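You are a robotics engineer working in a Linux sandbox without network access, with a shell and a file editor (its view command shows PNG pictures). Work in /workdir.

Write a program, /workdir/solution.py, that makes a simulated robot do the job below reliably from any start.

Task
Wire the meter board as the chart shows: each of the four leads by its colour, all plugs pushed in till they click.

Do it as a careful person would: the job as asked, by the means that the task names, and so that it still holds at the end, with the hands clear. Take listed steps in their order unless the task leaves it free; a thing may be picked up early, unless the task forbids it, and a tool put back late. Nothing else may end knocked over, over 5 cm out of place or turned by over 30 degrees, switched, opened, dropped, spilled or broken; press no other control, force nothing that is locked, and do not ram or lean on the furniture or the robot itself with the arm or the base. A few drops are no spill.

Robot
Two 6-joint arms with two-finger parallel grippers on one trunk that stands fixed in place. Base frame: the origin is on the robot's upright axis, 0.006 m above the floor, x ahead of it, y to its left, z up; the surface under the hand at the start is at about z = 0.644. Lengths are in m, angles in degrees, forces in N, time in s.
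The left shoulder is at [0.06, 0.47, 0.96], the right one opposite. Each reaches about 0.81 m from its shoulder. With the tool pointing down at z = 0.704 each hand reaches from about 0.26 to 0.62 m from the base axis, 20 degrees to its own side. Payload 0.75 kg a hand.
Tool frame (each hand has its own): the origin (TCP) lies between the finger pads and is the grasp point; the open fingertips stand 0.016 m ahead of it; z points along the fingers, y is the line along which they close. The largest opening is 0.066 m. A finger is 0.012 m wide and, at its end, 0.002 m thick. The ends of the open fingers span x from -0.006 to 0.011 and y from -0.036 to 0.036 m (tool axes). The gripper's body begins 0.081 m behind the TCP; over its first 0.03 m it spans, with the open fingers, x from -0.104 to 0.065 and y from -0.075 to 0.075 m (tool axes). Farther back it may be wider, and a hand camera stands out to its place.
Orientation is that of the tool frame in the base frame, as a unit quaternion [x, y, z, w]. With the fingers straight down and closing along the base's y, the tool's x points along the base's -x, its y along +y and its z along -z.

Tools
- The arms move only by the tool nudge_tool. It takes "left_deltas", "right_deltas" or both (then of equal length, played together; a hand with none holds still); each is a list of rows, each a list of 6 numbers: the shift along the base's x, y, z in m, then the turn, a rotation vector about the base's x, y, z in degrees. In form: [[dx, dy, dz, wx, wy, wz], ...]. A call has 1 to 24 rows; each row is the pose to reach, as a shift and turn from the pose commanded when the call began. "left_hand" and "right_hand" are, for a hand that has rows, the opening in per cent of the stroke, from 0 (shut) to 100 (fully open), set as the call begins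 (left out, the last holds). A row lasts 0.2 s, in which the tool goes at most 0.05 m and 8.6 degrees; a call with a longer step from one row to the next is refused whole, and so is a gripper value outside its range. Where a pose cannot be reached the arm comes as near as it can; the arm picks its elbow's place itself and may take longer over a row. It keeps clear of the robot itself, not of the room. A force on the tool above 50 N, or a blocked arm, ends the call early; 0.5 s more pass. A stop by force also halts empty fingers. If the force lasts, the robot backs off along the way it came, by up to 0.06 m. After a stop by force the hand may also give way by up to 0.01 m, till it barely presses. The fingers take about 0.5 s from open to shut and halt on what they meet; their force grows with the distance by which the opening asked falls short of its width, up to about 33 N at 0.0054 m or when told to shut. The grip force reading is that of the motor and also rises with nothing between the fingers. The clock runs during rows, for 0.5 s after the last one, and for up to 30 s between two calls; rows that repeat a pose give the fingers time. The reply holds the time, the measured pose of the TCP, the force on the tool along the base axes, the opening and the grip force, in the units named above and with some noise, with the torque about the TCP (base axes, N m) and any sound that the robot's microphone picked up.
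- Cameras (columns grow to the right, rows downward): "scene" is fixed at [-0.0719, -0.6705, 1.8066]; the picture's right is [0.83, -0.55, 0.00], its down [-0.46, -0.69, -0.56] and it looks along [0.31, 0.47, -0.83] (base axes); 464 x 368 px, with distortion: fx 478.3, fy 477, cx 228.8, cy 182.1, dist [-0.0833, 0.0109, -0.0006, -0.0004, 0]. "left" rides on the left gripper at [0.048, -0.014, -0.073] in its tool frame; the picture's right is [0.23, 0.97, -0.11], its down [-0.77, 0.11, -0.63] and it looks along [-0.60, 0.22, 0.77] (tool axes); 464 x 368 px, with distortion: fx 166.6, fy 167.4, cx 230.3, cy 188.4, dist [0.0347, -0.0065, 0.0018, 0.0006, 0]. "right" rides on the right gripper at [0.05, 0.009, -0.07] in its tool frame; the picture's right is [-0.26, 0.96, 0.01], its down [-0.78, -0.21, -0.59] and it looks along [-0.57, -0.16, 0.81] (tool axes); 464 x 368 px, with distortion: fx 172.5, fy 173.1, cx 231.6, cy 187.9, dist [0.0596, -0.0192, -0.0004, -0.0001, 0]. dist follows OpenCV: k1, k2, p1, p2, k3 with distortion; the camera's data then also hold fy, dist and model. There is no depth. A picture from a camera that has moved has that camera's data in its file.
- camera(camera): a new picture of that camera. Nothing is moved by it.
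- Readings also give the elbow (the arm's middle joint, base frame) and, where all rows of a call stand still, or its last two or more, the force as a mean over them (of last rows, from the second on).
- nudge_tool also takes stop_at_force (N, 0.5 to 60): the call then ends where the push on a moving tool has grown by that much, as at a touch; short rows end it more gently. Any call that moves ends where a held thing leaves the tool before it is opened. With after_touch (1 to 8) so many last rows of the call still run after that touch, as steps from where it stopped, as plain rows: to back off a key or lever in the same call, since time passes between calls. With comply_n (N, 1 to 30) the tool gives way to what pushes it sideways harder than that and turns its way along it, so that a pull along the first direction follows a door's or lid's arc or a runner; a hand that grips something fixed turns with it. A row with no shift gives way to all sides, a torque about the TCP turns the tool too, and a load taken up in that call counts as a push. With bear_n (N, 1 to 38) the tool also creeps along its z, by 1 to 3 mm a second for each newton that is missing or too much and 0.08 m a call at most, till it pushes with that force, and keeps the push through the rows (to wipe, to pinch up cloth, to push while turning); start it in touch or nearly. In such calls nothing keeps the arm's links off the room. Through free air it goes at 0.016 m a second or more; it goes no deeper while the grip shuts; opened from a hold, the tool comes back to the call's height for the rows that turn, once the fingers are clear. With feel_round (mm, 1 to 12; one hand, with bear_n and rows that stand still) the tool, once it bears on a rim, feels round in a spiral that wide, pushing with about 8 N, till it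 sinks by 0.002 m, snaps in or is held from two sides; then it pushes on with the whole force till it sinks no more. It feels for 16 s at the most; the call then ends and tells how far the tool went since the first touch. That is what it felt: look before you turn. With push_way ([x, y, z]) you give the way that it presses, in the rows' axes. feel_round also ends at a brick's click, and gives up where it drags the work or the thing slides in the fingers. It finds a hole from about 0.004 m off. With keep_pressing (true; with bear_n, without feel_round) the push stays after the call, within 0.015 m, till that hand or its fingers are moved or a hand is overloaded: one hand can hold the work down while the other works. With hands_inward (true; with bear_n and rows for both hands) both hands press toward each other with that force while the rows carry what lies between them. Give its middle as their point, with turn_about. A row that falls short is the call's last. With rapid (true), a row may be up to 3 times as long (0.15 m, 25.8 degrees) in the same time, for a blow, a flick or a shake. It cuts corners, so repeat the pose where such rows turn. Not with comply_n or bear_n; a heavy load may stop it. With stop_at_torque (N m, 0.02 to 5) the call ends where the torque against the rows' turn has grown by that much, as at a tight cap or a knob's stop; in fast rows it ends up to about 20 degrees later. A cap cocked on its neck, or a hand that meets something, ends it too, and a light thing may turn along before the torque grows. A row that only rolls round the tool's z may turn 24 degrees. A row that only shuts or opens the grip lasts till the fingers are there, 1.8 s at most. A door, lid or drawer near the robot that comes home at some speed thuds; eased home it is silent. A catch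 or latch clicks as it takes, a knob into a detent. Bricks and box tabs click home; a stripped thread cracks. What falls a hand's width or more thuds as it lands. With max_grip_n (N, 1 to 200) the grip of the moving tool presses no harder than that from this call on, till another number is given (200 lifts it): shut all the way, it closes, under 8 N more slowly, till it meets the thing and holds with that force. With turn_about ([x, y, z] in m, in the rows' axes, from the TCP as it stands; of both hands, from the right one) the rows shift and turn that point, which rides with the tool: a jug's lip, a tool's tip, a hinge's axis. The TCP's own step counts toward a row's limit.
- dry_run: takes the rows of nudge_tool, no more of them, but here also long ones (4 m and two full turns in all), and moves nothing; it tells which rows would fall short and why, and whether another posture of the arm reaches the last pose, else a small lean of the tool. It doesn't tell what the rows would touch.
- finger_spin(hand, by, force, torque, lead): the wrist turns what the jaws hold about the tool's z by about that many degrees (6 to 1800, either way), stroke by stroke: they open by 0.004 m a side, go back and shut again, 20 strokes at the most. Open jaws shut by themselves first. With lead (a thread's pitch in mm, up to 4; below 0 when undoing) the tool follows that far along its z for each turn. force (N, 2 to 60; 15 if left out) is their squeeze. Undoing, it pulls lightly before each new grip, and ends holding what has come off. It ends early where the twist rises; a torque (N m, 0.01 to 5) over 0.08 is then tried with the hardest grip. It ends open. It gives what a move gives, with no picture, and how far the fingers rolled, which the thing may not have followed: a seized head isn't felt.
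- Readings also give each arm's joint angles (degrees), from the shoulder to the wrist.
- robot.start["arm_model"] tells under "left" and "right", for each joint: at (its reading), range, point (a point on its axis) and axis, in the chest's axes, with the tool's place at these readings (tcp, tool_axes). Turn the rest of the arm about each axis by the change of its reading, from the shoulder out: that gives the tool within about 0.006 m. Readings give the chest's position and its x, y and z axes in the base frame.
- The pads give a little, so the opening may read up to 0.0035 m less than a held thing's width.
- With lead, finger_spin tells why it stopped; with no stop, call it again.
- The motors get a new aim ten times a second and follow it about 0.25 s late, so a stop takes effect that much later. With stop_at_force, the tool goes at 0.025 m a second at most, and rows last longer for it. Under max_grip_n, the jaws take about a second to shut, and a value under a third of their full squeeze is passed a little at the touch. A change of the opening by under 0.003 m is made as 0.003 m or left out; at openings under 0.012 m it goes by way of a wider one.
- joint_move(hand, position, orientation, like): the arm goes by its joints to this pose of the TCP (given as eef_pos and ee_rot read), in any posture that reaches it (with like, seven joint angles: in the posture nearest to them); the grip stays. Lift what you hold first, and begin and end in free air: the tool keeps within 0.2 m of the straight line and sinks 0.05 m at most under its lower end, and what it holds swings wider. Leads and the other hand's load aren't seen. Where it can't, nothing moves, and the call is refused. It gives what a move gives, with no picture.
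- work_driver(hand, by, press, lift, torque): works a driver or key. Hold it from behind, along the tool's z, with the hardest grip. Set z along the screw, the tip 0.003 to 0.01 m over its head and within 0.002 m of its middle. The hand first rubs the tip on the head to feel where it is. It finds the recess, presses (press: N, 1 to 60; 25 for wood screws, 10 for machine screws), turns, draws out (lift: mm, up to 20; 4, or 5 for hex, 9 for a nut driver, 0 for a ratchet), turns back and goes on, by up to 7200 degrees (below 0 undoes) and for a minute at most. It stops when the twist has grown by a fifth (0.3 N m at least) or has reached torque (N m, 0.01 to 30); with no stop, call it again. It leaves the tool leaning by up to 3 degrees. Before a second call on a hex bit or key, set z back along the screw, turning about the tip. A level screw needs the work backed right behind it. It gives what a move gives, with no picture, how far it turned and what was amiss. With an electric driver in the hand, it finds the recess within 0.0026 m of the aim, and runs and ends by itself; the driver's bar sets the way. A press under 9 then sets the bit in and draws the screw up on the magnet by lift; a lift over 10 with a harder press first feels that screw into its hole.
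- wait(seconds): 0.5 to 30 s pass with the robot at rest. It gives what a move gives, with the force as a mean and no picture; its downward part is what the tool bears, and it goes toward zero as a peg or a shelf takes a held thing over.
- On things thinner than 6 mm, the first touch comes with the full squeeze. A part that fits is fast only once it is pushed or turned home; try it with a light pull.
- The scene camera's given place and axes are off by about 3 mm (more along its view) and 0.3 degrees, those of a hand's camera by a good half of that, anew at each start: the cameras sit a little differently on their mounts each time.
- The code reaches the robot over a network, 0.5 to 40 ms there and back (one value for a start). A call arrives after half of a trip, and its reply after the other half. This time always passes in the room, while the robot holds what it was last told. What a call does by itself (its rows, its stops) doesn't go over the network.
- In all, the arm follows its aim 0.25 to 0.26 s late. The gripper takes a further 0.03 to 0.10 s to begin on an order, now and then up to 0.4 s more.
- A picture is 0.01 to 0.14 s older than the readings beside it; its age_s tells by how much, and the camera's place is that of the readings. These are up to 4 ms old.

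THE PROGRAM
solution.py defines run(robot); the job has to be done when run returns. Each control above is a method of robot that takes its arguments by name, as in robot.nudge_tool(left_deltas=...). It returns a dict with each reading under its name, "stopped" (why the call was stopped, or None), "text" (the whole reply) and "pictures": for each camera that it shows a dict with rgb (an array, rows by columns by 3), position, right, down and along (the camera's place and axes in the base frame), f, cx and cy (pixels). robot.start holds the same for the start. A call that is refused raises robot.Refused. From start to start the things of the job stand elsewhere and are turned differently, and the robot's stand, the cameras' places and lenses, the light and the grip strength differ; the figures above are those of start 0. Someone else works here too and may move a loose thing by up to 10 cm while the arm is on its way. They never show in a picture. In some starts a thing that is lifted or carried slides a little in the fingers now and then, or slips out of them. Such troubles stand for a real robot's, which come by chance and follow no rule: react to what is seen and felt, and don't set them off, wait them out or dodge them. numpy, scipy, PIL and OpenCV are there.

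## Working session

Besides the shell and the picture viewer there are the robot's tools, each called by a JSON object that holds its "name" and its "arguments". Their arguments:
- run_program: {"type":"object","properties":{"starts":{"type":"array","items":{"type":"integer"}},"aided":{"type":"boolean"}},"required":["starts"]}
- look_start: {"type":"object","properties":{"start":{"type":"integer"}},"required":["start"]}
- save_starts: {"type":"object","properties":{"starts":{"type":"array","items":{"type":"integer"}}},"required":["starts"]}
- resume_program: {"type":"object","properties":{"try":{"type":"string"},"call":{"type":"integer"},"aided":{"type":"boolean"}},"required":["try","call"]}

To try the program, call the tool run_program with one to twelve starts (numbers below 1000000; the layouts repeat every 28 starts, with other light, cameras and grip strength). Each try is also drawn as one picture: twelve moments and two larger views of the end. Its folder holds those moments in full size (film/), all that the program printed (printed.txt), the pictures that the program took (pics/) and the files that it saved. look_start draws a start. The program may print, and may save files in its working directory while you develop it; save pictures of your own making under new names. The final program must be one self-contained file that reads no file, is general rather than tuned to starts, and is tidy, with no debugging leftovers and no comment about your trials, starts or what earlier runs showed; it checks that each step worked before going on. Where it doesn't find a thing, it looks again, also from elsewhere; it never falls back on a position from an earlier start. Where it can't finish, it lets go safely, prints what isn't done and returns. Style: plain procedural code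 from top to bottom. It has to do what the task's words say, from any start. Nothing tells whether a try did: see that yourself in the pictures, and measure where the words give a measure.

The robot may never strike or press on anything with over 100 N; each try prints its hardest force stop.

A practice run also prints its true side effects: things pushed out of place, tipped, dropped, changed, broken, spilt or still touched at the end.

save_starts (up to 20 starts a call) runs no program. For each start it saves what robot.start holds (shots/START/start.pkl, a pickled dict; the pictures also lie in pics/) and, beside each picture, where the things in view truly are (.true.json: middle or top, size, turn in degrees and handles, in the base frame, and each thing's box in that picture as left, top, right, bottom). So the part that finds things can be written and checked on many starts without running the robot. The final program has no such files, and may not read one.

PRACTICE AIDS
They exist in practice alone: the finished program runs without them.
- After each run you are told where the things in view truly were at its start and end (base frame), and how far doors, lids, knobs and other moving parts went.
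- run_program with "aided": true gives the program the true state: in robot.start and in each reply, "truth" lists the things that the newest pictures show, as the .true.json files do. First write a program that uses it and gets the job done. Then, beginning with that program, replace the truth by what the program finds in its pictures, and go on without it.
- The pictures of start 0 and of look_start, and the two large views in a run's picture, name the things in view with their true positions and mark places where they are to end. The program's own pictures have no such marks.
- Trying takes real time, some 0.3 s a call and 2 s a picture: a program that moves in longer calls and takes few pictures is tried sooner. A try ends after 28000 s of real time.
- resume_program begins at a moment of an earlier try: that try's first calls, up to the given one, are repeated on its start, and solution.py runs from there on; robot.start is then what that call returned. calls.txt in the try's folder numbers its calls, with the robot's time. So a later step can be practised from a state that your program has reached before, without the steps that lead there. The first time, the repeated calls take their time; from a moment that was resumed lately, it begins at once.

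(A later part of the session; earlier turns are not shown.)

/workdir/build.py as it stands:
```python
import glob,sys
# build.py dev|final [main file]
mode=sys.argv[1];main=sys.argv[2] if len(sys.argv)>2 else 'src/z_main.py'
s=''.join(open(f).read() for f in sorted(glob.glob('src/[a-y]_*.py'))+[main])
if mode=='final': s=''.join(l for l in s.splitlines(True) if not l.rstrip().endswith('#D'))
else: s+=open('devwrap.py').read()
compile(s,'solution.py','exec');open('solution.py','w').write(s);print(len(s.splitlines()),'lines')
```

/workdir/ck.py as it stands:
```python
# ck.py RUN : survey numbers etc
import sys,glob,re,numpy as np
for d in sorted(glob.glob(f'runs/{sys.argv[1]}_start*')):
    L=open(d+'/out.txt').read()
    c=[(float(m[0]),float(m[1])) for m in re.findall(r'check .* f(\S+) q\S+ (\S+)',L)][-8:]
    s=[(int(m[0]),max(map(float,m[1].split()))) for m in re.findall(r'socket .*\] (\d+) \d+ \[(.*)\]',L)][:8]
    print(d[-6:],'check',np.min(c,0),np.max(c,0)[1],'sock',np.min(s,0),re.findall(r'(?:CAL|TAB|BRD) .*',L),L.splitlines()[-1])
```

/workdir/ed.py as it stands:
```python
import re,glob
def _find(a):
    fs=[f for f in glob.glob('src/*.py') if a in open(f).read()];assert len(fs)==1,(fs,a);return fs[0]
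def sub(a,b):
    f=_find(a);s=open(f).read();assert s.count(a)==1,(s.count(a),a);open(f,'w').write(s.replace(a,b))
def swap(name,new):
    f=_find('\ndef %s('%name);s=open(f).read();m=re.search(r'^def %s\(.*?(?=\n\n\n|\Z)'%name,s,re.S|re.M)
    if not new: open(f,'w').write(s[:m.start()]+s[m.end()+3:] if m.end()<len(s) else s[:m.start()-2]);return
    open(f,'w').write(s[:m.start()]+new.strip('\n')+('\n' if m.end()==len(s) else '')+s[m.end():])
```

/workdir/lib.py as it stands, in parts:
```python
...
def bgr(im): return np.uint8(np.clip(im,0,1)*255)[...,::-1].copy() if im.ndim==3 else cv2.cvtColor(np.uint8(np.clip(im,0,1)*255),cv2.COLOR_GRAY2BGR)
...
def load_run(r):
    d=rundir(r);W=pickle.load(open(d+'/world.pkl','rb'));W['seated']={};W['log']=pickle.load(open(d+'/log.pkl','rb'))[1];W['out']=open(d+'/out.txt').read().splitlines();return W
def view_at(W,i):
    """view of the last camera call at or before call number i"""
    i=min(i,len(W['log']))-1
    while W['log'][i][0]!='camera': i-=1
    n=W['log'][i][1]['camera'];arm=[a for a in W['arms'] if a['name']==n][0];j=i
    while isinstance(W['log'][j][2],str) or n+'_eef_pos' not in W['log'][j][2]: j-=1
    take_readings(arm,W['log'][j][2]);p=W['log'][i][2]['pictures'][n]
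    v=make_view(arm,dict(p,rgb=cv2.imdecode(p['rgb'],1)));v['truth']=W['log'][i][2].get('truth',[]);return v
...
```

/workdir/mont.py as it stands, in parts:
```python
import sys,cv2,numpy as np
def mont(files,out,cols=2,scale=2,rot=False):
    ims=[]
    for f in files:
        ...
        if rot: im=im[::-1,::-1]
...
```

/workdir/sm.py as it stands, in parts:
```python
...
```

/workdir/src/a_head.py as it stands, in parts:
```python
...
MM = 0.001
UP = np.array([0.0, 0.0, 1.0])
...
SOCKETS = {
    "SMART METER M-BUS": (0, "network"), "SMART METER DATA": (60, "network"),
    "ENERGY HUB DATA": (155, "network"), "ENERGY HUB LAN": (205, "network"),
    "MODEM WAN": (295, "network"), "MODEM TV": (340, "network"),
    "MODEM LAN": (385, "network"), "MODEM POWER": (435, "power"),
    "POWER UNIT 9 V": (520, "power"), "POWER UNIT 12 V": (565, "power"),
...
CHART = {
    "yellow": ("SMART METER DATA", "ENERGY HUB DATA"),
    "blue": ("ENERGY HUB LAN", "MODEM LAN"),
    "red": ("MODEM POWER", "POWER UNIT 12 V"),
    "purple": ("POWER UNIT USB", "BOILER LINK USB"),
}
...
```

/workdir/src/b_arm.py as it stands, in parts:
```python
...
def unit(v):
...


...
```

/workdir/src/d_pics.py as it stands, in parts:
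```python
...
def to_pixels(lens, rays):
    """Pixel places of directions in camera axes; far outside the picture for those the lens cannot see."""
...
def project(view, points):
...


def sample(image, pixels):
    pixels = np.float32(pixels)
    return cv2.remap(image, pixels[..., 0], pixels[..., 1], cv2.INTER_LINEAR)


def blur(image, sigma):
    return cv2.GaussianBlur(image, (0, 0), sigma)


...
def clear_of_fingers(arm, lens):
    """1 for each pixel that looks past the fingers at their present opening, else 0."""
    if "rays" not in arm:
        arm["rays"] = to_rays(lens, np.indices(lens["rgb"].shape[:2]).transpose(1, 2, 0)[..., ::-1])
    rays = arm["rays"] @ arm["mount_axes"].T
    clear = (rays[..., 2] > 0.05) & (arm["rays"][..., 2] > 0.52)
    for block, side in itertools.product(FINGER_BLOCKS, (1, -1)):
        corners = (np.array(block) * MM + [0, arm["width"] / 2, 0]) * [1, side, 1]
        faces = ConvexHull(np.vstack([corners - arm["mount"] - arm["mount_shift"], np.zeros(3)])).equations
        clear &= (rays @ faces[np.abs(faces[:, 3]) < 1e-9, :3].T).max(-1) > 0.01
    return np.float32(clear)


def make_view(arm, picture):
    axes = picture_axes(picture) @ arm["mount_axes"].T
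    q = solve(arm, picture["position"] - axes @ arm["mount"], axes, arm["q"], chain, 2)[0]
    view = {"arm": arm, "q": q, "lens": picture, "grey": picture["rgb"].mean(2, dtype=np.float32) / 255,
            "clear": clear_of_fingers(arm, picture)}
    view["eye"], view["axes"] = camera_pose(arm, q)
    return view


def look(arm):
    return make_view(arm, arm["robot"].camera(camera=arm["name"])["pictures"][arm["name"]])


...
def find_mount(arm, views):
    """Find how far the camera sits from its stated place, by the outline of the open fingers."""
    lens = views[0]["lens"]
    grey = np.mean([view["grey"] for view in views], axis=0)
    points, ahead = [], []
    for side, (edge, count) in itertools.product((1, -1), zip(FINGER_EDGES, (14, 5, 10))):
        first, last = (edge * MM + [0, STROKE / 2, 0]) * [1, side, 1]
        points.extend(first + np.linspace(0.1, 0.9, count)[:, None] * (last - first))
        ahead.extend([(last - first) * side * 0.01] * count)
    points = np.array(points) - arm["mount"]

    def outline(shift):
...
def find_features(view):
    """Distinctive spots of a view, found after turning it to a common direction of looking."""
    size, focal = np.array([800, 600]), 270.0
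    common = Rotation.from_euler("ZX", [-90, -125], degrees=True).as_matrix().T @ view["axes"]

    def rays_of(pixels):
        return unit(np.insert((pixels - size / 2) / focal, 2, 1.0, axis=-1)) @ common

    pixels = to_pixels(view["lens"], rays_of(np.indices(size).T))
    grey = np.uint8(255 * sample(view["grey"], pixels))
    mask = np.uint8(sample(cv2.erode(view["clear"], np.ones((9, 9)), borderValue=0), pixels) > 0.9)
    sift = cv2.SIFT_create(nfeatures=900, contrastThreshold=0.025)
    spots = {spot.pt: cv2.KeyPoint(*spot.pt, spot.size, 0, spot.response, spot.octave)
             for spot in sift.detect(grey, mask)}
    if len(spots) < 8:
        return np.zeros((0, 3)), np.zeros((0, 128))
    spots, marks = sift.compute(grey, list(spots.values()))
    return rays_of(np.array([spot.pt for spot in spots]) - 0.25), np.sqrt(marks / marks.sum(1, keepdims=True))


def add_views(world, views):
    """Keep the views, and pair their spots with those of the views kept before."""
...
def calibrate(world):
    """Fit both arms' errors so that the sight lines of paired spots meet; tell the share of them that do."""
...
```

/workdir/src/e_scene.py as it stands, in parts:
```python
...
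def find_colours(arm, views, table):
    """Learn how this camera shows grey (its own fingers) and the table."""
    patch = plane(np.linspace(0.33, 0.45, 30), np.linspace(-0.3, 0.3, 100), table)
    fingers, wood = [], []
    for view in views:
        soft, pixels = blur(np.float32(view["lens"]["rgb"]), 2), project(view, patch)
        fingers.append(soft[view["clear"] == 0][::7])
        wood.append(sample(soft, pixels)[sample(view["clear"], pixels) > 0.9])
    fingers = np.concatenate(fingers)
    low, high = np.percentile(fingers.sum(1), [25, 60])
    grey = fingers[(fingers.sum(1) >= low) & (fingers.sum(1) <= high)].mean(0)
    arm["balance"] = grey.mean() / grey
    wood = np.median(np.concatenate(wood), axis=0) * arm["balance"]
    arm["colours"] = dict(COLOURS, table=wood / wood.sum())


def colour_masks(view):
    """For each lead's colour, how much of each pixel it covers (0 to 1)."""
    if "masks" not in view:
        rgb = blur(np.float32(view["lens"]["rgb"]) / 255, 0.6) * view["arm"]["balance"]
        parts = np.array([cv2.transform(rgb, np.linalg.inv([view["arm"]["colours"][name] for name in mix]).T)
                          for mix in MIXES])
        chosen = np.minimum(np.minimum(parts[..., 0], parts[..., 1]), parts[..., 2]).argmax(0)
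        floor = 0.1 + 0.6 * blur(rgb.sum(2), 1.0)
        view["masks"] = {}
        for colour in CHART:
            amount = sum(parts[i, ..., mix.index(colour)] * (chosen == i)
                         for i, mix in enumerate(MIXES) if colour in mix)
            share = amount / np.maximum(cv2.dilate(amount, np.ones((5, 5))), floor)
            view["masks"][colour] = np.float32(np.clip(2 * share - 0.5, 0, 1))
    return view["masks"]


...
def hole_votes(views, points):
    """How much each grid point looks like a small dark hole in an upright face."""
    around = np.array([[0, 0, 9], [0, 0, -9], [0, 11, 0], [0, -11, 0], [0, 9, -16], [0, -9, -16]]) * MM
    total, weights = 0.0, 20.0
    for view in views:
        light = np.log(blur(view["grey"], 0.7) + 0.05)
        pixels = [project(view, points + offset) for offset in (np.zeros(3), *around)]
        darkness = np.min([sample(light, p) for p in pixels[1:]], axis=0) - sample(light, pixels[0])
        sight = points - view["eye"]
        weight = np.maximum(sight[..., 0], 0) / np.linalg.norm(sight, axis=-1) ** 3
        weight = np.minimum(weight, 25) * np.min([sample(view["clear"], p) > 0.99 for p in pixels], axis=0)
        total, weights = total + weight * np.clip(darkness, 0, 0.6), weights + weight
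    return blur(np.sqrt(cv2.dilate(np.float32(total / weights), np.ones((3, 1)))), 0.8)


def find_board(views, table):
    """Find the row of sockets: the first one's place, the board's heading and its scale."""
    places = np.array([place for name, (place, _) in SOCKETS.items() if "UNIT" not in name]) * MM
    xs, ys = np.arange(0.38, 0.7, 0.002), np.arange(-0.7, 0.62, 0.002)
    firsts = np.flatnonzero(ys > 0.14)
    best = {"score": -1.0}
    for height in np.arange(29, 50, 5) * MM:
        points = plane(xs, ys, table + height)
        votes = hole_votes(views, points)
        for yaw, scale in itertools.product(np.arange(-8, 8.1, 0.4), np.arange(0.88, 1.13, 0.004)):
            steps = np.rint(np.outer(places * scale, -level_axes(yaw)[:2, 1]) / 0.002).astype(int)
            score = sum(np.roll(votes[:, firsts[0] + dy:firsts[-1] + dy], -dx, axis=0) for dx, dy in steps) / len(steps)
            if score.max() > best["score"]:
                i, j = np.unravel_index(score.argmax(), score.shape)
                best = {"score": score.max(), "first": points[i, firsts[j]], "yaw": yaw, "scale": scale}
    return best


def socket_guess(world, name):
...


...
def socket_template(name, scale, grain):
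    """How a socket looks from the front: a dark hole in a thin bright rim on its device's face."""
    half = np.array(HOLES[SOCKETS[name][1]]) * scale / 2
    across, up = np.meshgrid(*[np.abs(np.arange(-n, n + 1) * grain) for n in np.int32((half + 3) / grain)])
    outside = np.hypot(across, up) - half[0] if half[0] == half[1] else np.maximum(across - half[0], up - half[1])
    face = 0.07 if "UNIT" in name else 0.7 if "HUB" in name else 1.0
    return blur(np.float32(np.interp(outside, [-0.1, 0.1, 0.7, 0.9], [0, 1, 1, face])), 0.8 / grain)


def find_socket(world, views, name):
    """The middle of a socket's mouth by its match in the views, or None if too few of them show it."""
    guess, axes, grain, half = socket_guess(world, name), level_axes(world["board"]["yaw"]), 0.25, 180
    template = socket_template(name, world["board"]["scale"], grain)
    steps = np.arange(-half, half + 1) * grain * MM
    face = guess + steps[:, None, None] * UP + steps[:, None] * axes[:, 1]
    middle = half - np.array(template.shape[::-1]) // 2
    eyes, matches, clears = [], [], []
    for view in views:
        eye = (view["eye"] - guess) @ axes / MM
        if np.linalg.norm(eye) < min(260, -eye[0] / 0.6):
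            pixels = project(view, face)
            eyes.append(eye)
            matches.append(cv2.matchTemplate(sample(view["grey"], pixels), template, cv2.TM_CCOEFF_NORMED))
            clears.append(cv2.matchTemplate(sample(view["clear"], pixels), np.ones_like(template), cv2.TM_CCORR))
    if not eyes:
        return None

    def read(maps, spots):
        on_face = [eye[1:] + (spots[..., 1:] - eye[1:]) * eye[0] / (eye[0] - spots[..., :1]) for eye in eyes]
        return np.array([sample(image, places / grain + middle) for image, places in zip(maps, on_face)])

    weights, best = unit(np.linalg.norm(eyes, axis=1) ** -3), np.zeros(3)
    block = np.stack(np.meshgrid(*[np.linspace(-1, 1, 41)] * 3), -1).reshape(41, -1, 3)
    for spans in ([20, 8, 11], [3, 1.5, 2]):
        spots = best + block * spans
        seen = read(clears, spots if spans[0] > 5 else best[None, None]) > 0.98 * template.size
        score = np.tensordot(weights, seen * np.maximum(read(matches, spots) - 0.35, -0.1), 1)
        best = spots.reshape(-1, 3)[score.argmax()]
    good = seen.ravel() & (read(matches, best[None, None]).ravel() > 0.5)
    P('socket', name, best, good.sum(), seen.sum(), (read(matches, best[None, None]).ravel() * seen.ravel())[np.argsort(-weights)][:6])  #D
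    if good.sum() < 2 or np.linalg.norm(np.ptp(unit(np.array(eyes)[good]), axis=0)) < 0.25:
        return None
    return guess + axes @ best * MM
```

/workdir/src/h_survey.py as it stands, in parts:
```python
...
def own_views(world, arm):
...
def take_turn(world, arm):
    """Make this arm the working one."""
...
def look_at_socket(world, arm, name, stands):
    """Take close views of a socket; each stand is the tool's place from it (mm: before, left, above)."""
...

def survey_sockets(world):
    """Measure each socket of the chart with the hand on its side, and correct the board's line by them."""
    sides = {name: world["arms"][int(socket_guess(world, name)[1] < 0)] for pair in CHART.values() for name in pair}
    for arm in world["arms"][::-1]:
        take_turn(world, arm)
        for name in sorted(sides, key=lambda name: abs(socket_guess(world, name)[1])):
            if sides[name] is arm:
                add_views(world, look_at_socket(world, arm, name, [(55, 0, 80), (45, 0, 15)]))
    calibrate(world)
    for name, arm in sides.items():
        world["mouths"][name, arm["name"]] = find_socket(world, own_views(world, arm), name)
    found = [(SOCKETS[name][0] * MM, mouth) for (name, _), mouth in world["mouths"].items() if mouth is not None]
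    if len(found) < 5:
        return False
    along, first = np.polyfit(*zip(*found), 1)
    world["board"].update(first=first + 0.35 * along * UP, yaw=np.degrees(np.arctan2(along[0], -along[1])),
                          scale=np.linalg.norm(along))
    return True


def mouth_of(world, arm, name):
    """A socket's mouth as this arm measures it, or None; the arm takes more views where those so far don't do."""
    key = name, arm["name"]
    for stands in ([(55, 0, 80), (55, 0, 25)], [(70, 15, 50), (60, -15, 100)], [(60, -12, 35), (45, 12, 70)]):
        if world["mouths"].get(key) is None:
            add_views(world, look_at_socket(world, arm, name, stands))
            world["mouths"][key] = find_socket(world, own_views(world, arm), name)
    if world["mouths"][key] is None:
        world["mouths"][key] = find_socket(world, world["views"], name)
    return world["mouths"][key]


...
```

```bash
cd /workdir && cat /sys/fs/cgroup/memory.max /sys/fs/cgroup/memory.events 2>/dev/null | tr '\n' ' '; free -m | head -2; cat > e1.py <<'E'
from ed import *
sub('cv2.remap(image, pixels','cv2.remap(np.float32(image), pixels')
sub('cv2.GaussianBlur(image, (0, 0), sigma)','cv2.GaussianBlur(np.float32(image), (0, 0), sigma)')
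sub('    return np.float32(clear)\n','    return clear\n')
sub('''"lens": picture, "grey": picture["rgb"].mean(2, dtype=np.float32) / 255,
            "clear": clear_of_fingers(arm, picture)}''','''"lens": picture, "clear": clear_of_fingers(arm, picture)}''')
sub('''def look(arm):''','''def grey_of(view):
    return cv2.transform(np.float32(view["lens"]["rgb"]), np.full((1, 3), 1 / 765))


def look(arm):''')
sub('np.mean([view["grey"] for view in views]','np.mean([grey_of(view) for view in views]')
sub('255 * sample(view["grey"], pixels)','255 * sample(grey_of(view), pixels)')
sub('blur(view["grey"], 0.7)','blur(grey_of(view), 0.7)')
sub('matchTemplate(sample(view["grey"], pixels)','matchTemplate(sample(grey_of(view), pixels)')
sub('cv2.erode(view["clear"], np','cv2.erode(np.uint8(view["clear"]), np')
sub('''    pixels = to_pixels(view["lens"], rays_of(np.indices(size).T))
''','''    pixels = np.float32([to_pixels(view["lens"], rays_of(row)) for row in np.indices(size, np.int16).T])
''')
sub('''        rgb = blur(np.float32(view["lens"]["rgb"]) / 255, 0.6) * view["arm"]["balance"]''','''        rgb = blur(view["lens"]["rgb"], 0.6) * np.float32(view["arm"]["balance"] / 255)''')
sub('blur(np.float32(view["lens"]["rgb"]), 2)','blur(view["lens"]["rgb"], 2)')
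sub('np.float32(np.clip(2 * share - 0.5, 0, 1))','np.float16(np.clip(2 * share - 0.5, 0, 1))')
sub('blur(np.float32(np.interp(outside, [-0.1, 0.1, 0.7, 0.9], [0, 1, 1, face])), 0.8 / grain)','blur(np.interp(outside, [-0.1, 0.1, 0.7, 0.9], [0, 1, 1, face]), 0.8 / grain)')
E
cp -r src src_v2; python3 e1.py; python3 build.py dev; time python3 t18.py new
```

```text
               total        used        free      shared  buff/cache   available
Mem:            3983         344        2988          13         884        3639
1603 lines
base 131
DIVERGED at 127 nudge_tool camera
look [ 18  72 295  21]
find_mount [ 35  15 191  26]
find_features [ 11  60 245  79]
calibrate [  6  59 245   0]
find_table [ 45  43 242   0]
find_board [ 46  45 225   0]
find_socket [ 28  59 252   0]
find_plugs [ 60  71 296   0]
choose_step [  0  69 295   0]
320
real	0m39.311s
user	0m52.254s
sys	0m1.127s
```

```bash
cd /workdir && cat > e1.py <<'E'
from ed import *
sub('''def find_socket(world, views, name):
    """The middle of a socket's mouth by its match in the views, or None if too few of them show it."""''','''def find_socket(world, views, name, ranging=True):
    """The middle of a socket's mouth, or None if too few views show it; without ranging, on the board's front."""''')
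sub('''    for spans in ([20, 8, 11], [3, 1.5, 2]):''','''    for spans in ([20 * ranging, 8, 11], [3 * ranging, 1.5, 2]):''')
sub('spots if spans[0] > 5 else','spots if spans[1] > 5 else')
sub('''    if good.sum() < 2 or np.linalg.norm(np.ptp(unit(np.array(eyes)[good]), axis=0)) < 0.25:''','''    if not good.any() or (ranging and np.linalg.norm(np.ptp(unit(np.array(eyes)[good]), axis=0)) < 0.25):''')
sub('''    if world["mouths"][key] is None:
        world["mouths"][key] = find_socket(world, world["views"], name)
''','''    for views, ranging in ((world["views"], True), (own_views(world, arm), False)):
        if world["mouths"][key] is None:
            world["mouths"][key] = find_socket(world, views, name, ranging)
''')
swap('survey_sockets','''
def survey_sockets(world):
    """Measure each socket of the chart with the hand on its side, and correct the board's line by them."""
    sides = {name: world["arms"][int(socket_guess(world, name)[1] < 0)] for pair in CHART.values() for name in pair}
    for stands in ([(55, 0, 80), (45, 0, 15)], [(65, 10, 110), (65, -10, 20)]):
        for arm in world["arms"][::-1]:
            take_turn(world, arm)
            for name in sorted(sides, key=lambda name: abs(socket_guess(world, name)[1])):
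                if sides[name] is arm:
                    add_views(world, look_at_socket(world, arm, name, stands))
        calibrate(world)
        mouths = {(name, arm["name"]): find_socket(world, own_views(world, arm), name) for name, arm in sides.items()}
        found = [(SOCKETS[name][0] * MM, mouth) for (name, _), mouth in mouths.items() if mouth is not None]
        if len(found) >= 5:
            along, first = np.polyfit(*zip(*found), 1)
            world["board"].update(first=first + 0.35 * along * UP, yaw=np.degrees(np.arctan2(along[0], -along[1])),
                                  scale=np.linalg.norm(along))
            world["mouths"] = mouths
            return True
    return False
''')
sub('np.arange(-8, 8.1, 0.4)','np.arange(-12, 12.1, 0.4)')
E
python3 e1.py; python3 build.py dev; (for i in $(seq 200); do free -m | awk 'NR==2{print $3}'; sleep 4; done > /tmp/mem.txt 2>&1 &) ; sleep 1
```

```text
1605 lines
```

{"name": "run_program", "arguments": {"starts": [56,57,58,59,60,61,62,63,64,65,66,67], "aided": true}}

```text
start 56: the program ran to its end; ended at 411 s after 393 calls; force stops 0; side effects: none; picture: runs/016_start56/film.png
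truly, at the start (base frame, m): yellow patch lead middle [0.301, 0.214, 0.647]; yellow network plug middle [0.379, 0.27, 0.651], turned -79.0 degrees; yellow network plug middle [0.406, 0.228, 0.651], turned -65.0 degrees; blue patch lead middle [0.309, 0.04, 0.647]; blue network plug middle [0.385, 0.108, 0.651], turned -67.0 degrees; blue network plug middle [0.405, 0.06, 0.651], turned -83.0 degrees; red patch lead middle [0.29, -0.008, 0.649]; red power plug middle [0.395, -0.033, 0.65], turned -150.0 degrees; red power plug middle [0.341, -0.083, 0.65], turned -108.0 degrees; purple patch lead middle [0.29, -0.354, 0.647]; purple usb plug middle [0.341, -0.238, 0.649], turned -32.0 degrees; purple small usb plug middle [0.387, -0.359, 0.65], turned -49.0 degrees; wiring chart middle [0.703, -0.194, 0.766], turned -94.0 degrees
truly, at the end (base frame, m): yellow patch lead middle [0.373, 0.162, 0.662]; yellow network plug middle [0.471, 0.204, 0.679], turned -92.0 degrees; yellow network plug middle [0.469, 0.116, 0.68], turned -91.0 degrees; blue patch lead middle [0.375, -0.019, 0.663]; blue network plug middle [0.467, 0.069, 0.68], turned -91.0 degrees; blue network plug middle [0.462, -0.097, 0.679], turned -92.0 degrees; red patch lead middle [0.364, -0.21, 0.662]; red power plug middle [0.459, -0.143, 0.679], turned -92.0 degrees; red power plug middle [0.454, -0.263, 0.679], turned -91.0 degrees; purple patch lead middle [0.359, -0.346, 0.661]; purple usb plug middle [0.453, -0.305, 0.678], turned -91.0 degrees; purple small usb plug middle [0.451, -0.397, 0.681], turned -91.0 degrees
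All four leads are plugged in.

start 57: the program ran to its end; ended at 435 s after 409 calls; force stops 0; side effects: none; picture: runs/016_start57/film.png
truly, at the start (base frame, m): yellow patch lead middle [0.303, 0.204, 0.771]; yellow network plug middle [0.406, 0.276, 0.775], turned -80.0 degrees; yellow network plug middle [0.422, 0.174, 0.775], turned -62.0 degrees; blue patch lead middle [0.35, 0.148, 0.77]; blue network plug middle [0.468, 0.206, 0.775], turned -104.0 degrees; blue network plug middle [0.459, 0.096, 0.775], turned -92.0 degrees; red patch lead middle [0.294, -0.051, 0.77]; red power plug middle [0.399, 0.02, 0.774], turned -52.0 degrees; red power plug middle [0.405, -0.084, 0.774], turned -77.0 degrees; purple patch lead middle [0.337, -0.302, 0.77]; purple usb plug middle [0.478, -0.26, 0.773], turned -90.0 degrees; purple small usb plug middle [0.381, -0.436, 0.773], turned -141.0 degrees
truly, at the end (base frame, m): yellow patch lead middle [0.431, 0.266, 0.788]; yellow network plug middle [0.541, 0.31, 0.807], turned -88.0 degrees; yellow network plug middle [0.545, 0.207, 0.81], turned -87.0 degrees; blue patch lead middle [0.447, 0.042, 0.788]; blue network plug middle [0.547, 0.153, 0.809], turned -87.0 degrees; blue network plug middle [0.555, -0.04, 0.808], turned -88.0 degrees; red patch lead middle [0.451, -0.16, 0.786]; red power plug middle [0.555, -0.094, 0.807], turned -88.0 degrees; red power plug middle [0.561, -0.234, 0.808], turned -88.0 degrees; purple patch lead middle [0.457, -0.341, 0.788]; purple usb plug middle [0.563, -0.282, 0.807], turned -88.0 degrees; purple small usb plug middle [0.57, -0.39, 0.809], turned -88.0 degrees
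All four leads are plugged in.

start 58: the program ran to its end; ended at 655 s after 614 calls; force stops 0; side effects: none; picture: runs/016_start58/film.png
truly, at the start (base frame, m): yellow patch lead middle [0.281, 0.273, 0.777]; yellow network plug middle [0.383, 0.315, 0.782], turned -107.0 degrees; yellow network plug middle [0.396, 0.235, 0.782], turned -84.0 degrees; blue patch lead middle [0.281, -0.051, 0.778]; blue network plug middle [0.373, 0.026, 0.782], turned -40.0 degrees; blue network plug middle [0.363, -0.026, 0.782], turned -28.0 degrees; red patch lead middle [0.393, -0.15, 0.778]; red power plug middle [0.518, -0.186, 0.782], turned -129.0 degrees; red power plug middle [0.434, -0.218, 0.782], turned -74.0 degrees; purple patch lead middle [0.288, -0.259, 0.778]; purple usb plug middle [0.431, -0.275, 0.781], turned -109.0 degrees; purple small usb plug middle [0.316, -0.352, 0.78], turned -106.0 degrees
truly, at the end (base frame, m): yellow patch lead middle [0.4, 0.188, 0.787]; yellow network plug middle [0.396, 0.321, 0.782], turned -43.0 degrees; yellow network plug middle [0.556, 0.167, 0.816], turned -92.0 degrees; blue patch lead middle [0.453, 0.034, 0.794]; blue network plug middle [0.555, 0.115, 0.816], turned -92.0 degrees; blue network plug middle [0.548, -0.069, 0.817], turned -92.0 degrees; red patch lead middle [0.44, -0.174, 0.796]; red power plug middle [0.544, -0.12, 0.817], turned -92.0 degrees; red power plug middle [0.54, -0.253, 0.817], turned -92.0 degrees; purple patch lead middle [0.433, -0.34, 0.796]; purple usb plug middle [0.538, -0.299, 0.816], turned -93.0 degrees; purple small usb plug middle [0.536, -0.401, 0.814], turned -92.0 degrees
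Not plugged in: yellow lead to SMART METER DATA

start 59: the program ran to its end; ended at 436 s after 420 calls; force stops 0; side effects: none; picture: runs/016_start59/film.png
truly, at the start (base frame, m): yellow patch lead middle [0.326, 0.232, 0.708]; yellow network plug middle [0.435, 0.26, 0.713], turned -94.0 degrees; yellow network plug middle [0.435, 0.179, 0.713], turned -112.0 degrees; blue patch lead middle [0.378, -0.127, 0.711]; blue network plug middle [0.392, 0.0, 0.713], turned -16.0 degrees; blue network plug middle [0.456, -0.053, 0.713], turned -20.0 degrees; red patch lead middle [0.358, -0.174, 0.708]; red power plug middle [0.486, -0.193, 0.712], turned -110.0 degrees; red power plug middle [0.436, -0.221, 0.712], turned -96.0 degrees; purple patch lead middle [0.314, -0.358, 0.708]; purple usb plug middle [0.4, -0.309, 0.711], turned -51.0 degrees; purple small usb plug middle [0.434, -0.355, 0.711], turned -77.0 degrees
truly, at the end (base frame, m): yellow patch lead middle [0.376, 0.194, 0.725]; yellow network plug middle [0.48, 0.255, 0.743], turned -86.0 degrees; yellow network plug middle [0.488, 0.157, 0.746], turned -86.0 degrees; blue patch lead middle [0.396, 0.005, 0.725]; blue network plug middle [0.491, 0.105, 0.746], turned -86.0 degrees; blue network plug middle [0.504, -0.082, 0.744], turned -85.0 degrees; red patch lead middle [0.407, -0.209, 0.724]; red power plug middle [0.507, -0.134, 0.743], turned -86.0 degrees; red power plug middle [0.517, -0.268, 0.743], turned -85.0 degrees; purple patch lead middle [0.415, -0.362, 0.725]; purple usb plug middle [0.52, -0.315, 0.743], turned -86.0 degrees; purple small usb plug middle [0.521, -0.419, 0.747], turned -86.0 degrees
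All four leads are plugged in.

start 60: the program ran to its end; ended at 695 s after 675 calls; force stops 4, the hardest at 50 N; side effects: none; picture: runs/016_start60/film.png
truly, at the start (base frame, m): yellow patch lead middle [0.35, 0.341, 0.653]; yellow network plug middle [0.456, 0.389, 0.657], turned -82.0 degrees; yellow network plug middle [0.441, 0.298, 0.657], turned -90.0 degrees; blue patch lead middle [0.317, 0.111, 0.653]; blue network plug middle [0.389, 0.077, 0.657], turned -156.0 degrees; blue network plug middle [0.4, 0.037, 0.657], turned -116.0 degrees; red patch lead middle [0.38, -0.095, 0.653]; red power plug middle [0.412, 0.006, 0.657], turned -41.0 degrees; red power plug middle [0.446, -0.032, 0.657], turned -11.0 degrees; purple patch lead middle [0.336, -0.248, 0.653]; purple usb plug middle [0.451, -0.211, 0.656], turned -77.0 degrees; purple small usb plug middle [0.404, -0.285, 0.656], turned -74.0 degrees
truly, at the end (base frame, m): yellow patch lead middle [0.374, 0.205, 0.669]; yellow network plug middle [0.469, 0.255, 0.686], turned -88.0 degrees; yellow network plug middle [0.472, 0.167, 0.687], turned -88.0 degrees; blue patch lead middle [0.386, 0.037, 0.668]; blue network plug middle [0.473, 0.121, 0.687], turned -88.0 degrees; blue network plug middle [0.479, -0.046, 0.686], turned -88.0 degrees; red patch lead middle [0.386, -0.154, 0.668]; red power plug middle [0.478, -0.092, 0.685], turned -88.0 degrees; red power plug middle [0.482, -0.212, 0.686], turned -88.0 degrees; purple patch lead middle [0.393, -0.299, 0.67]; purple usb plug middle [0.484, -0.253, 0.685], turned -88.0 degrees; purple small usb plug middle [0.49, -0.346, 0.689], turned -88.0 degrees
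Not plugged in: yellow lead to SMART METER DATA, yellow lead to ENERGY HUB DATA

start 61: the program ran to its end; ended at 800 s after 721 calls; force stops 0; side effects: none; picture: runs/016_start61/film.png
truly, at the start (base frame, m): yellow patch lead middle [0.323, 0.291, 0.75]; yellow network plug middle [0.458, 0.281, 0.754], turned -103.0 degrees; yellow network plug middle [0.371, 0.23, 0.754], turned -119.0 degrees; blue patch lead middle [0.275, 0.1, 0.753]; blue network plug middle [0.376, 0.128, 0.754], turned -103.0 degrees; blue network plug middle [0.365, 0.089, 0.755], turned -46.0 degrees; red patch lead middle [0.298, 0.018, 0.751]; red power plug middle [0.402, 0.034, 0.754], turned -104.0 degrees; red power plug middle [0.386, -0.054, 0.754], turned -111.0 degrees; purple patch lead middle [0.364, -0.218, 0.75]; purple usb plug middle [0.455, -0.289, 0.753], turned -124.0 degrees; purple small usb plug middle [0.369, -0.316, 0.753], turned -150.0 degrees
truly, at the end (base frame, m): yellow patch lead middle [0.396, 0.245, 0.766]; yellow network plug middle [0.489, 0.307, 0.788], turned -87.0 degrees; yellow network plug middle [0.495, 0.217, 0.786], turned -87.0 degrees; blue patch lead middle [0.414, 0.067, 0.767]; blue network plug middle [0.498, 0.168, 0.786], turned -85.0 degrees; blue network plug middle [0.509, -0.003, 0.788], turned -86.0 degrees; red patch lead middle [0.42, -0.116, 0.764]; red power plug middle [0.509, -0.05, 0.787], turned -88.0 degrees; red power plug middle [0.518, -0.174, 0.788], turned -87.0 degrees; purple patch lead middle [0.426, -0.263, 0.769]; purple small usb plug middle [0.523, -0.313, 0.786], turned -86.0 degrees
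All four leads are plugged in.

start 62: the program ran to its end; ended at 375 s after 366 calls; force stops 0; side effects: none; picture: runs/016_start62/film.png
truly, at the start (base frame, m): yellow patch lead middle [0.297, 0.33, 0.724]; yellow network plug middle [0.432, 0.302, 0.728], turned -109.0 degrees; yellow network plug middle [0.349, 0.247, 0.728], turned -110.0 degrees; blue patch lead middle [0.33, 0.125, 0.724]; blue network plug middle [0.466, 0.135, 0.728], turned -102.0 degrees; blue network plug middle [0.402, 0.047, 0.728], turned -102.0 degrees; red patch lead middle [0.296, -0.107, 0.724]; red power plug middle [0.391, -0.085, 0.728], turned -114.0 degrees; red power plug middle [0.413, -0.16, 0.728], turned -86.0 degrees; purple patch lead middle [0.342, -0.379, 0.724]; purple usb plug middle [0.425, -0.289, 0.727], turned -65.0 degrees; purple small usb plug middle [0.461, -0.397, 0.727], turned -78.0 degrees
truly, at the end (base frame, m): yellow patch lead middle [0.439, 0.271, 0.741]; yellow network plug middle [0.552, 0.302, 0.759], turned -97.0 degrees; yellow network plug middle [0.54, 0.204, 0.761], turned -97.0 degrees; blue patch lead middle [0.422, 0.072, 0.741]; blue network plug middle [0.534, 0.153, 0.762], turned -96.0 degrees; blue network plug middle [0.513, -0.032, 0.759], turned -97.0 degrees; red patch lead middle [0.393, -0.134, 0.741]; red power plug middle [0.505, -0.084, 0.759], turned -97.0 degrees; red power plug middle [0.488, -0.218, 0.76], turned -97.0 degrees; purple patch lead middle [0.373, -0.304, 0.741]; purple usb plug middle [0.483, -0.265, 0.759], turned -96.0 degrees; purple small usb plug middle [0.472, -0.367, 0.76], turned -96.0 degrees; food carton middle [0.606, 0.53, 0.797], turned -109.0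 degrees; food carton middle [0.693, -0.491, 0.819], turned 114.0 degrees
All four leads are plugged in.

start 63: the program ran to its end; ended at 550 s after 531 calls; force stops 1, the hardest at 50 N; side effects: none; picture: runs/016_start63/film.png
truly, at the start (base frame, m): yellow patch lead middle [0.321, 0.289, 0.758]; yellow network plug middle [0.411, 0.286, 0.762], turned -114.0 degrees; yellow network plug middle [0.429, 0.258, 0.762], turned -93.0 degrees; blue patch lead middle [0.33, 0.105, 0.758]; blue network plug middle [0.412, 0.153, 0.762], turned -94.0 degrees; blue network plug middle [0.447, 0.093, 0.762], turned -74.0 degrees; red patch lead middle [0.335, -0.059, 0.758]; red power plug middle [0.417, -0.085, 0.762], turned -137.0 degrees; red power plug middle [0.43, -0.112, 0.762], turned -106.0 degrees; purple patch lead middle [0.288, -0.261, 0.758]; purple usb plug middle [0.364, -0.163, 0.761], turned -51.0 degrees; purple small usb plug middle [0.361, -0.24, 0.761], turned -24.0 degrees
truly, at the end (base frame, m): yellow patch lead middle [0.406, 0.284, 0.775]; yellow network plug middle [0.502, 0.336, 0.796], turned -87.0 degrees; yellow network plug middle [0.509, 0.245, 0.794], turned -86.0 degrees; blue patch lead middle [0.425, 0.107, 0.775]; blue network plug middle [0.513, 0.198, 0.794], turned -86.0 degrees; blue network plug middle [0.524, 0.026, 0.796], turned -87.0 degrees; red patch lead middle [0.435, -0.091, 0.778]; red power plug middle [0.526, -0.022, 0.797], turned -86.0 degrees; red power plug middle [0.536, -0.146, 0.797], turned -86.0 degrees; purple patch lead middle [0.447, -0.242, 0.777]; purple usb plug middle [0.538, -0.189, 0.797], turned -85.0 degrees; purple small usb plug middle [0.548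, -0.284, 0.795], turned -86.0 degrees
All four leads are plugged in.

start 64: the program ran to its end; ended at 403 s after 377 calls; force stops 0; side effects: none; picture: runs/016_start64/film.png
truly, at the start (base frame, m): yellow patch lead middle [0.351, 0.441, 0.849]; yellow network plug middle [0.453, 0.424, 0.853], turned -137.0 degrees; yellow network plug middle [0.44, 0.338, 0.853], turned -114.0 degrees; blue patch lead middle [0.332, 0.161, 0.849]; blue network plug middle [0.467, 0.147, 0.853], turned -118.0 degrees; blue network plug middle [0.407, 0.123, 0.853], turned -78.0 degrees; red patch lead middle [0.388, 0.005, 0.849]; red power plug middle [0.482, -0.061, 0.853], turned -139.0 degrees; red power plug middle [0.462, -0.074, 0.853], turned -120.0 degrees; purple patch lead middle [0.306, -0.226, 0.848]; purple usb plug middle [0.379, -0.129, 0.852], turned -40.0 degrees; purple small usb plug middle [0.402, -0.178, 0.851], turned -39.0 degrees
truly, at the end (base frame, m): yellow patch lead middle [0.43, 0.362, 0.868]; yellow network plug middle [0.541, 0.408, 0.892], turned -90.0 degrees; yellow network plug middle [0.542, 0.306, 0.889], turned -90.0 degrees; blue patch lead middle [0.438, 0.152, 0.867]; blue network plug middle [0.542, 0.252, 0.889], turned -89.0 degrees; blue network plug middle [0.543, 0.059, 0.892], turned -90.0 degrees; red patch lead middle [0.432, -0.067, 0.869]; red power plug middle [0.54, 0.004, 0.892], turned -89.0 degrees; red power plug middle [0.541, -0.135, 0.892], turned -90.0 degrees; purple patch lead middle [0.43, -0.234, 0.868]; purple usb plug middle [0.541, -0.184, 0.892], turned -89.0 degrees; purple small usb plug middle [0.538, -0.291, 0.887], turned -90.0 degrees; food tin middle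 [0.569, -0.488, 0.911], turned 71.0 degrees; preserving jar middle [0.714, -0.443, 0.921], turned -148.0 degrees
All four leads are plugged in.

start 65: the program ran to its end; ended at 398 s after 381 calls; force stops 0; side effects: none; picture: runs/016_start65/film.png
truly, at the start (base frame, m): yellow patch lead middle [0.325, 0.211, 0.745]; yellow network plug middle [0.421, 0.189, 0.749], turned -124.0 degrees; yellow network plug middle [0.413, 0.157, 0.749], turned -98.0 degrees; blue patch lead middle [0.315, 0.037, 0.745]; blue network plug middle [0.398, 0.122, 0.749], turned -73.0 degrees; blue network plug middle [0.42, 0.001, 0.749], turned -58.0 degrees; red patch lead middle [0.273, -0.093, 0.745]; red power plug middle [0.368, -0.08, 0.749], turned -110.0 degrees; red power plug middle [0.367, -0.105, 0.749], turned -68.0 degrees; purple patch lead middle [0.339, -0.345, 0.745]; purple usb plug middle [0.329, -0.242, 0.748], turned -25.0 degrees; purple small usb plug middle [0.431, -0.271, 0.748], turned -33.0 degrees; food tin middle [0.659, -0.44, 0.799], turned -176.0 degrees; wiring chart middle [0.749, -0.052, 0.876], turned -93.0 degrees
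truly, at the end (base frame, m): yellow patch lead middle [0.396, 0.215, 0.762]; yellow network plug middle [0.497, 0.254, 0.783], turned -93.0 degrees; yellow network plug middle [0.492, 0.164, 0.781], turned -93.0 degrees; blue patch lead middle [0.396, 0.041, 0.763]; blue network plug middle [0.491, 0.117, 0.781], turned -92.0 degrees; blue network plug middle [0.483, -0.052, 0.783], turned -92.0 degrees; red patch lead middle [0.382, -0.156, 0.764]; red power plug middle [0.48, -0.099, 0.783], turned -93.0 degrees; red power plug middle [0.474, -0.221, 0.783], turned -93.0 degrees; purple patch lead middle [0.375, -0.309, 0.763]; purple usb plug middle [0.472, -0.264, 0.783], turned -92.0 degrees; purple small usb plug middle [0.469, -0.358, 0.782], turned -93.0 degrees; food tin middle [0.659, -0.44, 0.799], turned -176.0 degrees
All four leads are plugged in.

start 66: the program ran to its end; ended at 380 s after 375 calls; force stops 0; side effects: none; picture: runs/016_start66/film.png
truly, at the start (base frame, m): yellow patch lead middle [0.323, 0.457, 0.85]; yellow network plug middle [0.402, 0.475, 0.855], turned -145.0 degrees; yellow network plug middle [0.449, 0.38, 0.855], turned -110.0 degrees; blue patch lead middle [0.341, 0.239, 0.85]; blue network plug middle [0.483, 0.215, 0.855], turned -137.0 degrees; blue network plug middle [0.311, 0.085, 0.855], turned -173.0 degrees; red patch lead middle [0.308, -0.122, 0.85]; red power plug middle [0.399, -0.091, 0.854], turned -103.0 degrees; red power plug middle [0.433, -0.122, 0.854], turned -80.0 degrees; purple patch lead middle [0.305, -0.253, 0.85]; purple usb plug middle [0.395, -0.161, 0.853], turned -82.0 degrees; purple small usb plug middle [0.431, -0.336, 0.853], turned -100.0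 degrees
truly, at the end (base frame, m): yellow patch lead middle [0.44, 0.324, 0.869]; yellow network plug middle [0.553, 0.384, 0.893], turned -92.0 degrees; yellow network plug middle [0.549, 0.281, 0.891], turned -92.0 degrees; blue patch lead middle [0.439, 0.134, 0.869]; blue network plug middle [0.547, 0.228, 0.891], turned -92.0 degrees; blue network plug middle [0.54, 0.035, 0.893], turned -93.0 degrees; red patch lead middle [0.426, -0.086, 0.872]; red power plug middle [0.536, -0.019, 0.894], turned -92.0 degrees; red power plug middle [0.531, -0.159, 0.893], turned -93.0 degrees; purple patch lead middle [0.414, -0.253, 0.87]; purple usb plug middle [0.529, -0.207, 0.893], turned -92.0 degrees; purple small usb plug middle [0.519, -0.315, 0.889], turned -92.0 degrees; food carton middle [0.601, -0.541, 0.945], turned -81.0 degrees
All four leads are plugged in.

start 67: the program ran to its end; ended at 452 s after 437 calls; force stops 0; side effects: none; picture: runs/016_start67/film.png
truly, at the start (base frame, m): yellow patch lead middle [0.266, 0.325, 0.735]; yellow network plug middle [0.371, 0.401, 0.739], turned -66.0 degrees; yellow network plug middle [0.356, 0.281, 0.739], turned -98.0 degrees; blue patch lead middle [0.338, 0.153, 0.735]; blue network plug middle [0.392, 0.124, 0.739], turned -136.0 degrees; blue network plug middle [0.445, 0.106, 0.739], turned -149.0 degrees; red patch lead middle [0.311, 0.045, 0.735]; red power plug middle [0.433, -0.012, 0.739], turned -132.0 degrees; red power plug middle [0.272, -0.068, 0.739], turned -169.0 degrees; purple patch lead middle [0.335, -0.277, 0.735]; purple usb plug middle [0.434, -0.219, 0.738], turned -88.0 degrees; purple small usb plug middle [0.432, -0.328, 0.738],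 turned -86.0 degrees
truly, at the end (base frame, m): yellow patch lead middle [0.392, 0.248, 0.752]; yellow network plug middle [0.493, 0.294, 0.773], turned -95.0 degrees; yellow network plug middle [0.486, 0.204, 0.771], turned -95.0 degrees; blue patch lead middle [0.396, 0.074, 0.765]; blue network plug middle [0.469, -0.014, 0.773], turned -95.0 degrees; blue network plug middle [0.482, 0.156, 0.771], turned -93.0 degrees; red patch lead middle [0.363, -0.115, 0.753]; red power plug middle [0.463, -0.061, 0.772], turned -95.0 degrees; red power plug middle [0.453, -0.184, 0.773], turned -95.0 degrees; purple patch lead middle [0.348, -0.266, 0.753]; purple usb plug middle [0.45, -0.227, 0.773], turned -94.0 degrees; purple small usb plug middle [0.439, -0.321, 0.772], turned -95.0 degrees; food tin middle [0.363, 0.589, 0.787], turned -153.0 degrees
All four leads are plugged in.
```

```bash
cd /workdir && sort -n /tmp/mem.txt | tail -1; python3 sm.py 016; python3 ck.py 016 | sed "s/'//g; s/CAL//g"
```

```text
3130
56: pR7@110vg..+ pR7@144vg.+ rR12@173vg.+ rR17@202vg.+ bL22@233vg.+ bR30D@263vg bR17@279vg.+ yL22@311vg.+ yL17@341vg.+ t535
57: pR17@116vg..+ pR22@153vg.+ rR22@180vg.+ rR27@212vvg.+ bL22@245vvg.+ bL30S@275vg bR32@298vg.+ yL22@328vg.+ yL22@355vg.+ t560
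58: yL7@118vg.+ NOSTEP-y@187 bR27@191vg..+ bL17@232vg.+ pR22@265vg.+ pR17@295vg.+ rR42@325vg.+ rR17@357vg.+ NOSTEP-y@451 NOSTEP-y@519 NOSTEP-y@587 t728
59: yL12@108vg.+ yL17@135vg.+ bR10S@167vg bR22@188vvg.+ bL22@219vg.+ pR7@250vg..+ pR12@296vg.+ rR27@325vg.+ rR12@354vg.+ t561
60: pR7@110vg.+ pR7@138vg.+ rR22@167vg.+ rR10D@195vvg rR12@213vg.+ bL12@243vg.+ bL20S@272vg bR22@295vg.+ yL7@326 yL17@333vg.+ yL10D@361vg yL12@377vg.+v[stopped in row 1 (left]<AGAIN>v<AGAIN>v[stopped in row 1 (left]<AGAIN>v<AGAIN>v[stopped in row 1 (left]<AGAIN>v<AGAIN>v[stopped in row 1 (left]<AGAIN>v<AGAIN> t777
61: rR22@110vg.+ rR27@141vg.+ pR22@170vg.+ pR17@197vg..+ bL22@234vvg.+ bR40D@269vvvg bR47@283vvv bL20D@303vg bR37@321vg...+ NOSTEP-y@410 yL12@481vvg...+ NOSTEP-y@567 NOSTEP-y@635 yL12@669vg.+ t896
62: bL22@108vg.+ bL42@135vg.+ pR7@170vg.+ pR17@198vg.+ yL12@226vg.+ yL17@254vg.+ rR17@284vg.+ rR22@311vvg.+ t461
63: yL12@108vg.+ yL12@140vg.+ bL37@171vg...+ bL22@214vg.+ pR17@245vg..+ pR17@280vg..+ rR22@316vvvg..[stopped in row 1 (righ]...... rR17@443vg.+ rR32@474vg.+ t678
64: yL22@108vg.+ yL22@134vg...+ bL22@178vg.+ bL32@206vg.+ pR22@237vg.+ pR22@263vg.+ rR27@290vg.+ rR47@317vg.+ t507
65: pR10S@110vg pR12@130vg..+ pR12@163vg.+ rR17@189vg.+ rR17@214vg.+ bR22@245vg.+ bL22@276vg.+ yL12@304vg.+ yL17@330vg.+ t509
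66: bL22@108vg.+ bL37@137vg.+ yL22@171vg.+ yL22@201vg.+ pR22@233vg.+ pR22@261vg.+ rR22@290vg.+ rR42@318vg.+ t485
67: pR17@110vg.+ pR22@137vg..+ rR22@170vv rR22@185vg.+ rR27@212vg.+ bL10D@242vvvg bL22@260vg..+ bL32@295vg...+ yL7@341vg.+ yL17@368vg..+ t576
tart56 check [ 0.98 -0.1 ] 1.8 sock [2.   0.93] [ 0.75 738, TAB 0.68,  0.72 2055, TAB 0.77, BRD 0.57,  0.62 7593] [393] real 535 cpu 66 MB 351
tart57 check [ 0.98 -0.2 ] 1.3 sock [2.   0.87] [ 0.76 820, TAB 0.7,  0.75 2545, TAB 0.75, BRD 0.56,  0.67 8966] [409] real 560 cpu 70 MB 357
tart58 check [ 0.97 -0.8 ] 0.9 sock [2.   0.87] [ 0.71 685, TAB 0.7,  0.73 2141, TAB 0.75, BRD 0.56,  0.58 7470] [614] real 728 cpu 131 MB 346
tart59 check [ 0.99 -0.4 ] 1.4 sock [2.   0.94] [ 0.78 735, TAB 0.74,  0.74 1998, TAB 0.76, BRD 0.54,  0.67 7486] [420] real 561 cpu 72 MB 340
tart60 check [ 0.55 -1.1 ] 1.4 sock [3.   0.94] [ 0.72 756, TAB 0.72,  0.7 2241, TAB 0.8, BRD 0.57,  0.59 8453] [675] real 777 cpu 104 MB 389
tart61 check [0.98 0.1 ] 2.4 sock [2.   0.92] [ 0.75 602, TAB 0.51,  0.75 1818, TAB 0.74, BRD 0.52,  0.62 7078] [721] real 896 cpu 151 MB 369
tart62 check [0.99 0.2 ] 1.7 sock [2.   0.88] [ 0.75 730, TAB 0.68,  0.76 2174, TAB 0.74, BRD 0.55,  0.75 8023] [366] real 461 cpu 56 MB 318
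tart63 check [ 0.97 -2.4 ] 1.3 sock [2.   0.88] [ 0.78 694, TAB 0.54,  0.74 2103, TAB 0.72, BRD 0.52,  0.66 8384] [531] real 678 cpu 64 MB 318
tart64 check [ 0.99 -0.9 ] 1.7 sock [2.   0.96] [ 0.74 769, TAB 0.66,  0.75 2461, TAB 0.76, BRD 0.53,  0.66 8124] [377] real 507 cpu 59 MB 336
tart65 check [ 0.96 -1.4 ] 1.0 sock [3.   0.92] [ 0.72 704, TAB 0.63,  0.69 2060, TAB 0.75, BRD 0.57,  0.64 7901] [381] real 509 cpu 68 MB 290
tart66 check [ 0.98 -0.8 ] 0.8 sock [2.   0.91] [ 0.79 620, TAB 0.65,  0.77 1917, TAB 0.77, BRD 0.51,  0.68 6775] [375] real 485 cpu 57 MB 311
tart67 check [ 0.98 -0.5 ] 1.0 sock [3.   0.88] [ 0.73 688, TAB 0.72,  0.69 2074, TAB 0.8, BRD 0.59,  0.63 7585] [437] real 576 cpu 74 MB 346
```

```bash
cd /workdir && cat > t19.py <<'E'
from lib import *
ims=[]
for r,i in(('016_58',150),('016_58',117),('016_60',325),('016_60',410),('016_61',372),('016_61',480)):
    W=load_run(r);v=view_at(W,i);a=v['arm'];print(r,i,a['balance'],a['colours']['table'])
    for t in v['truth']:
        if 'yellow net' in t['name']:
            p=project(v,np.array(t['centre'])[None,None]);c=sample(v['lens']['rgb'],p)[0,0];print('   ',c,c*a['balance']/(c*a['balance']).sum(),sample(colour_masks(v)['yellow'],p))
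    ims+=[v['lens']['rgb'][::-1,::-1,::-1][60:330,90:370].copy(),bgr(np.float32(colour_masks(v)['yellow']))[::-1,::-1][60:330,90:370].copy()]
mont(ims,'v/a.png',6,0.9)
E
python3 t19.py
```

```text
016_58 150 [0.95 0.95 1.1 ] [0.37 0.33 0.3 ]
    [255.  254.5 148. ] [0.37 0.37 0.25] [[0.24]]
    [55.66 54.66 47.25] [0.34 0.33 0.33] [[0.]]
016_58 117 [0.95 0.95 1.1 ] [0.37 0.33 0.3 ]
    [255.   254.58 129.31] [0.39 0.39 0.23] [[0.67]]
    [254.3  254.3  123.85] [0.39 0.39 0.22] [[0.82]]
016_60 325 [0.97 0.98 1.06] [0.42 0.36 0.22]
    [201.92 175.92  23.28] [0.5  0.44 0.06] [[1.]]
    [196.62 170.97  25.06] [0.5  0.43 0.07] [[1.]]
016_60 410 [0.97 0.98 1.06] [0.42 0.36 0.22]
    [177.04 153.34  12.32] [0.51 0.45 0.04] [[0.]]
    [46.36 42.68 36.68] [0.36 0.33 0.31] [[0.]]
016_61 372 [0.89 1.02 1.12] [0.38 0.32 0.29]
    [241.47 220.58 103.53] [0.39 0.4  0.21] [[0.95]]
    [243.03 226.28 120.62] [0.37 0.4  0.23] [[0.5]]
016_61 480 [0.93 1.01 1.07] [0.38 0.32 0.3 ]
    [0. 0. 0.] [nan nan nan] [[0.]]
    [0. 0. 0.] [nan nan nan] [[0.]]/workdir/t19.py:7: RuntimeWarning: invalid value encountered in divide
  p=project(v,np.array(t['centre'])[None,None]);c=sample(v['lens']['rgb'],p)[0,0];print('   ',c,c*a['balance']/(c*a['balance']).sum(),sample(colour_masks(v)['yellow'],p))
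```

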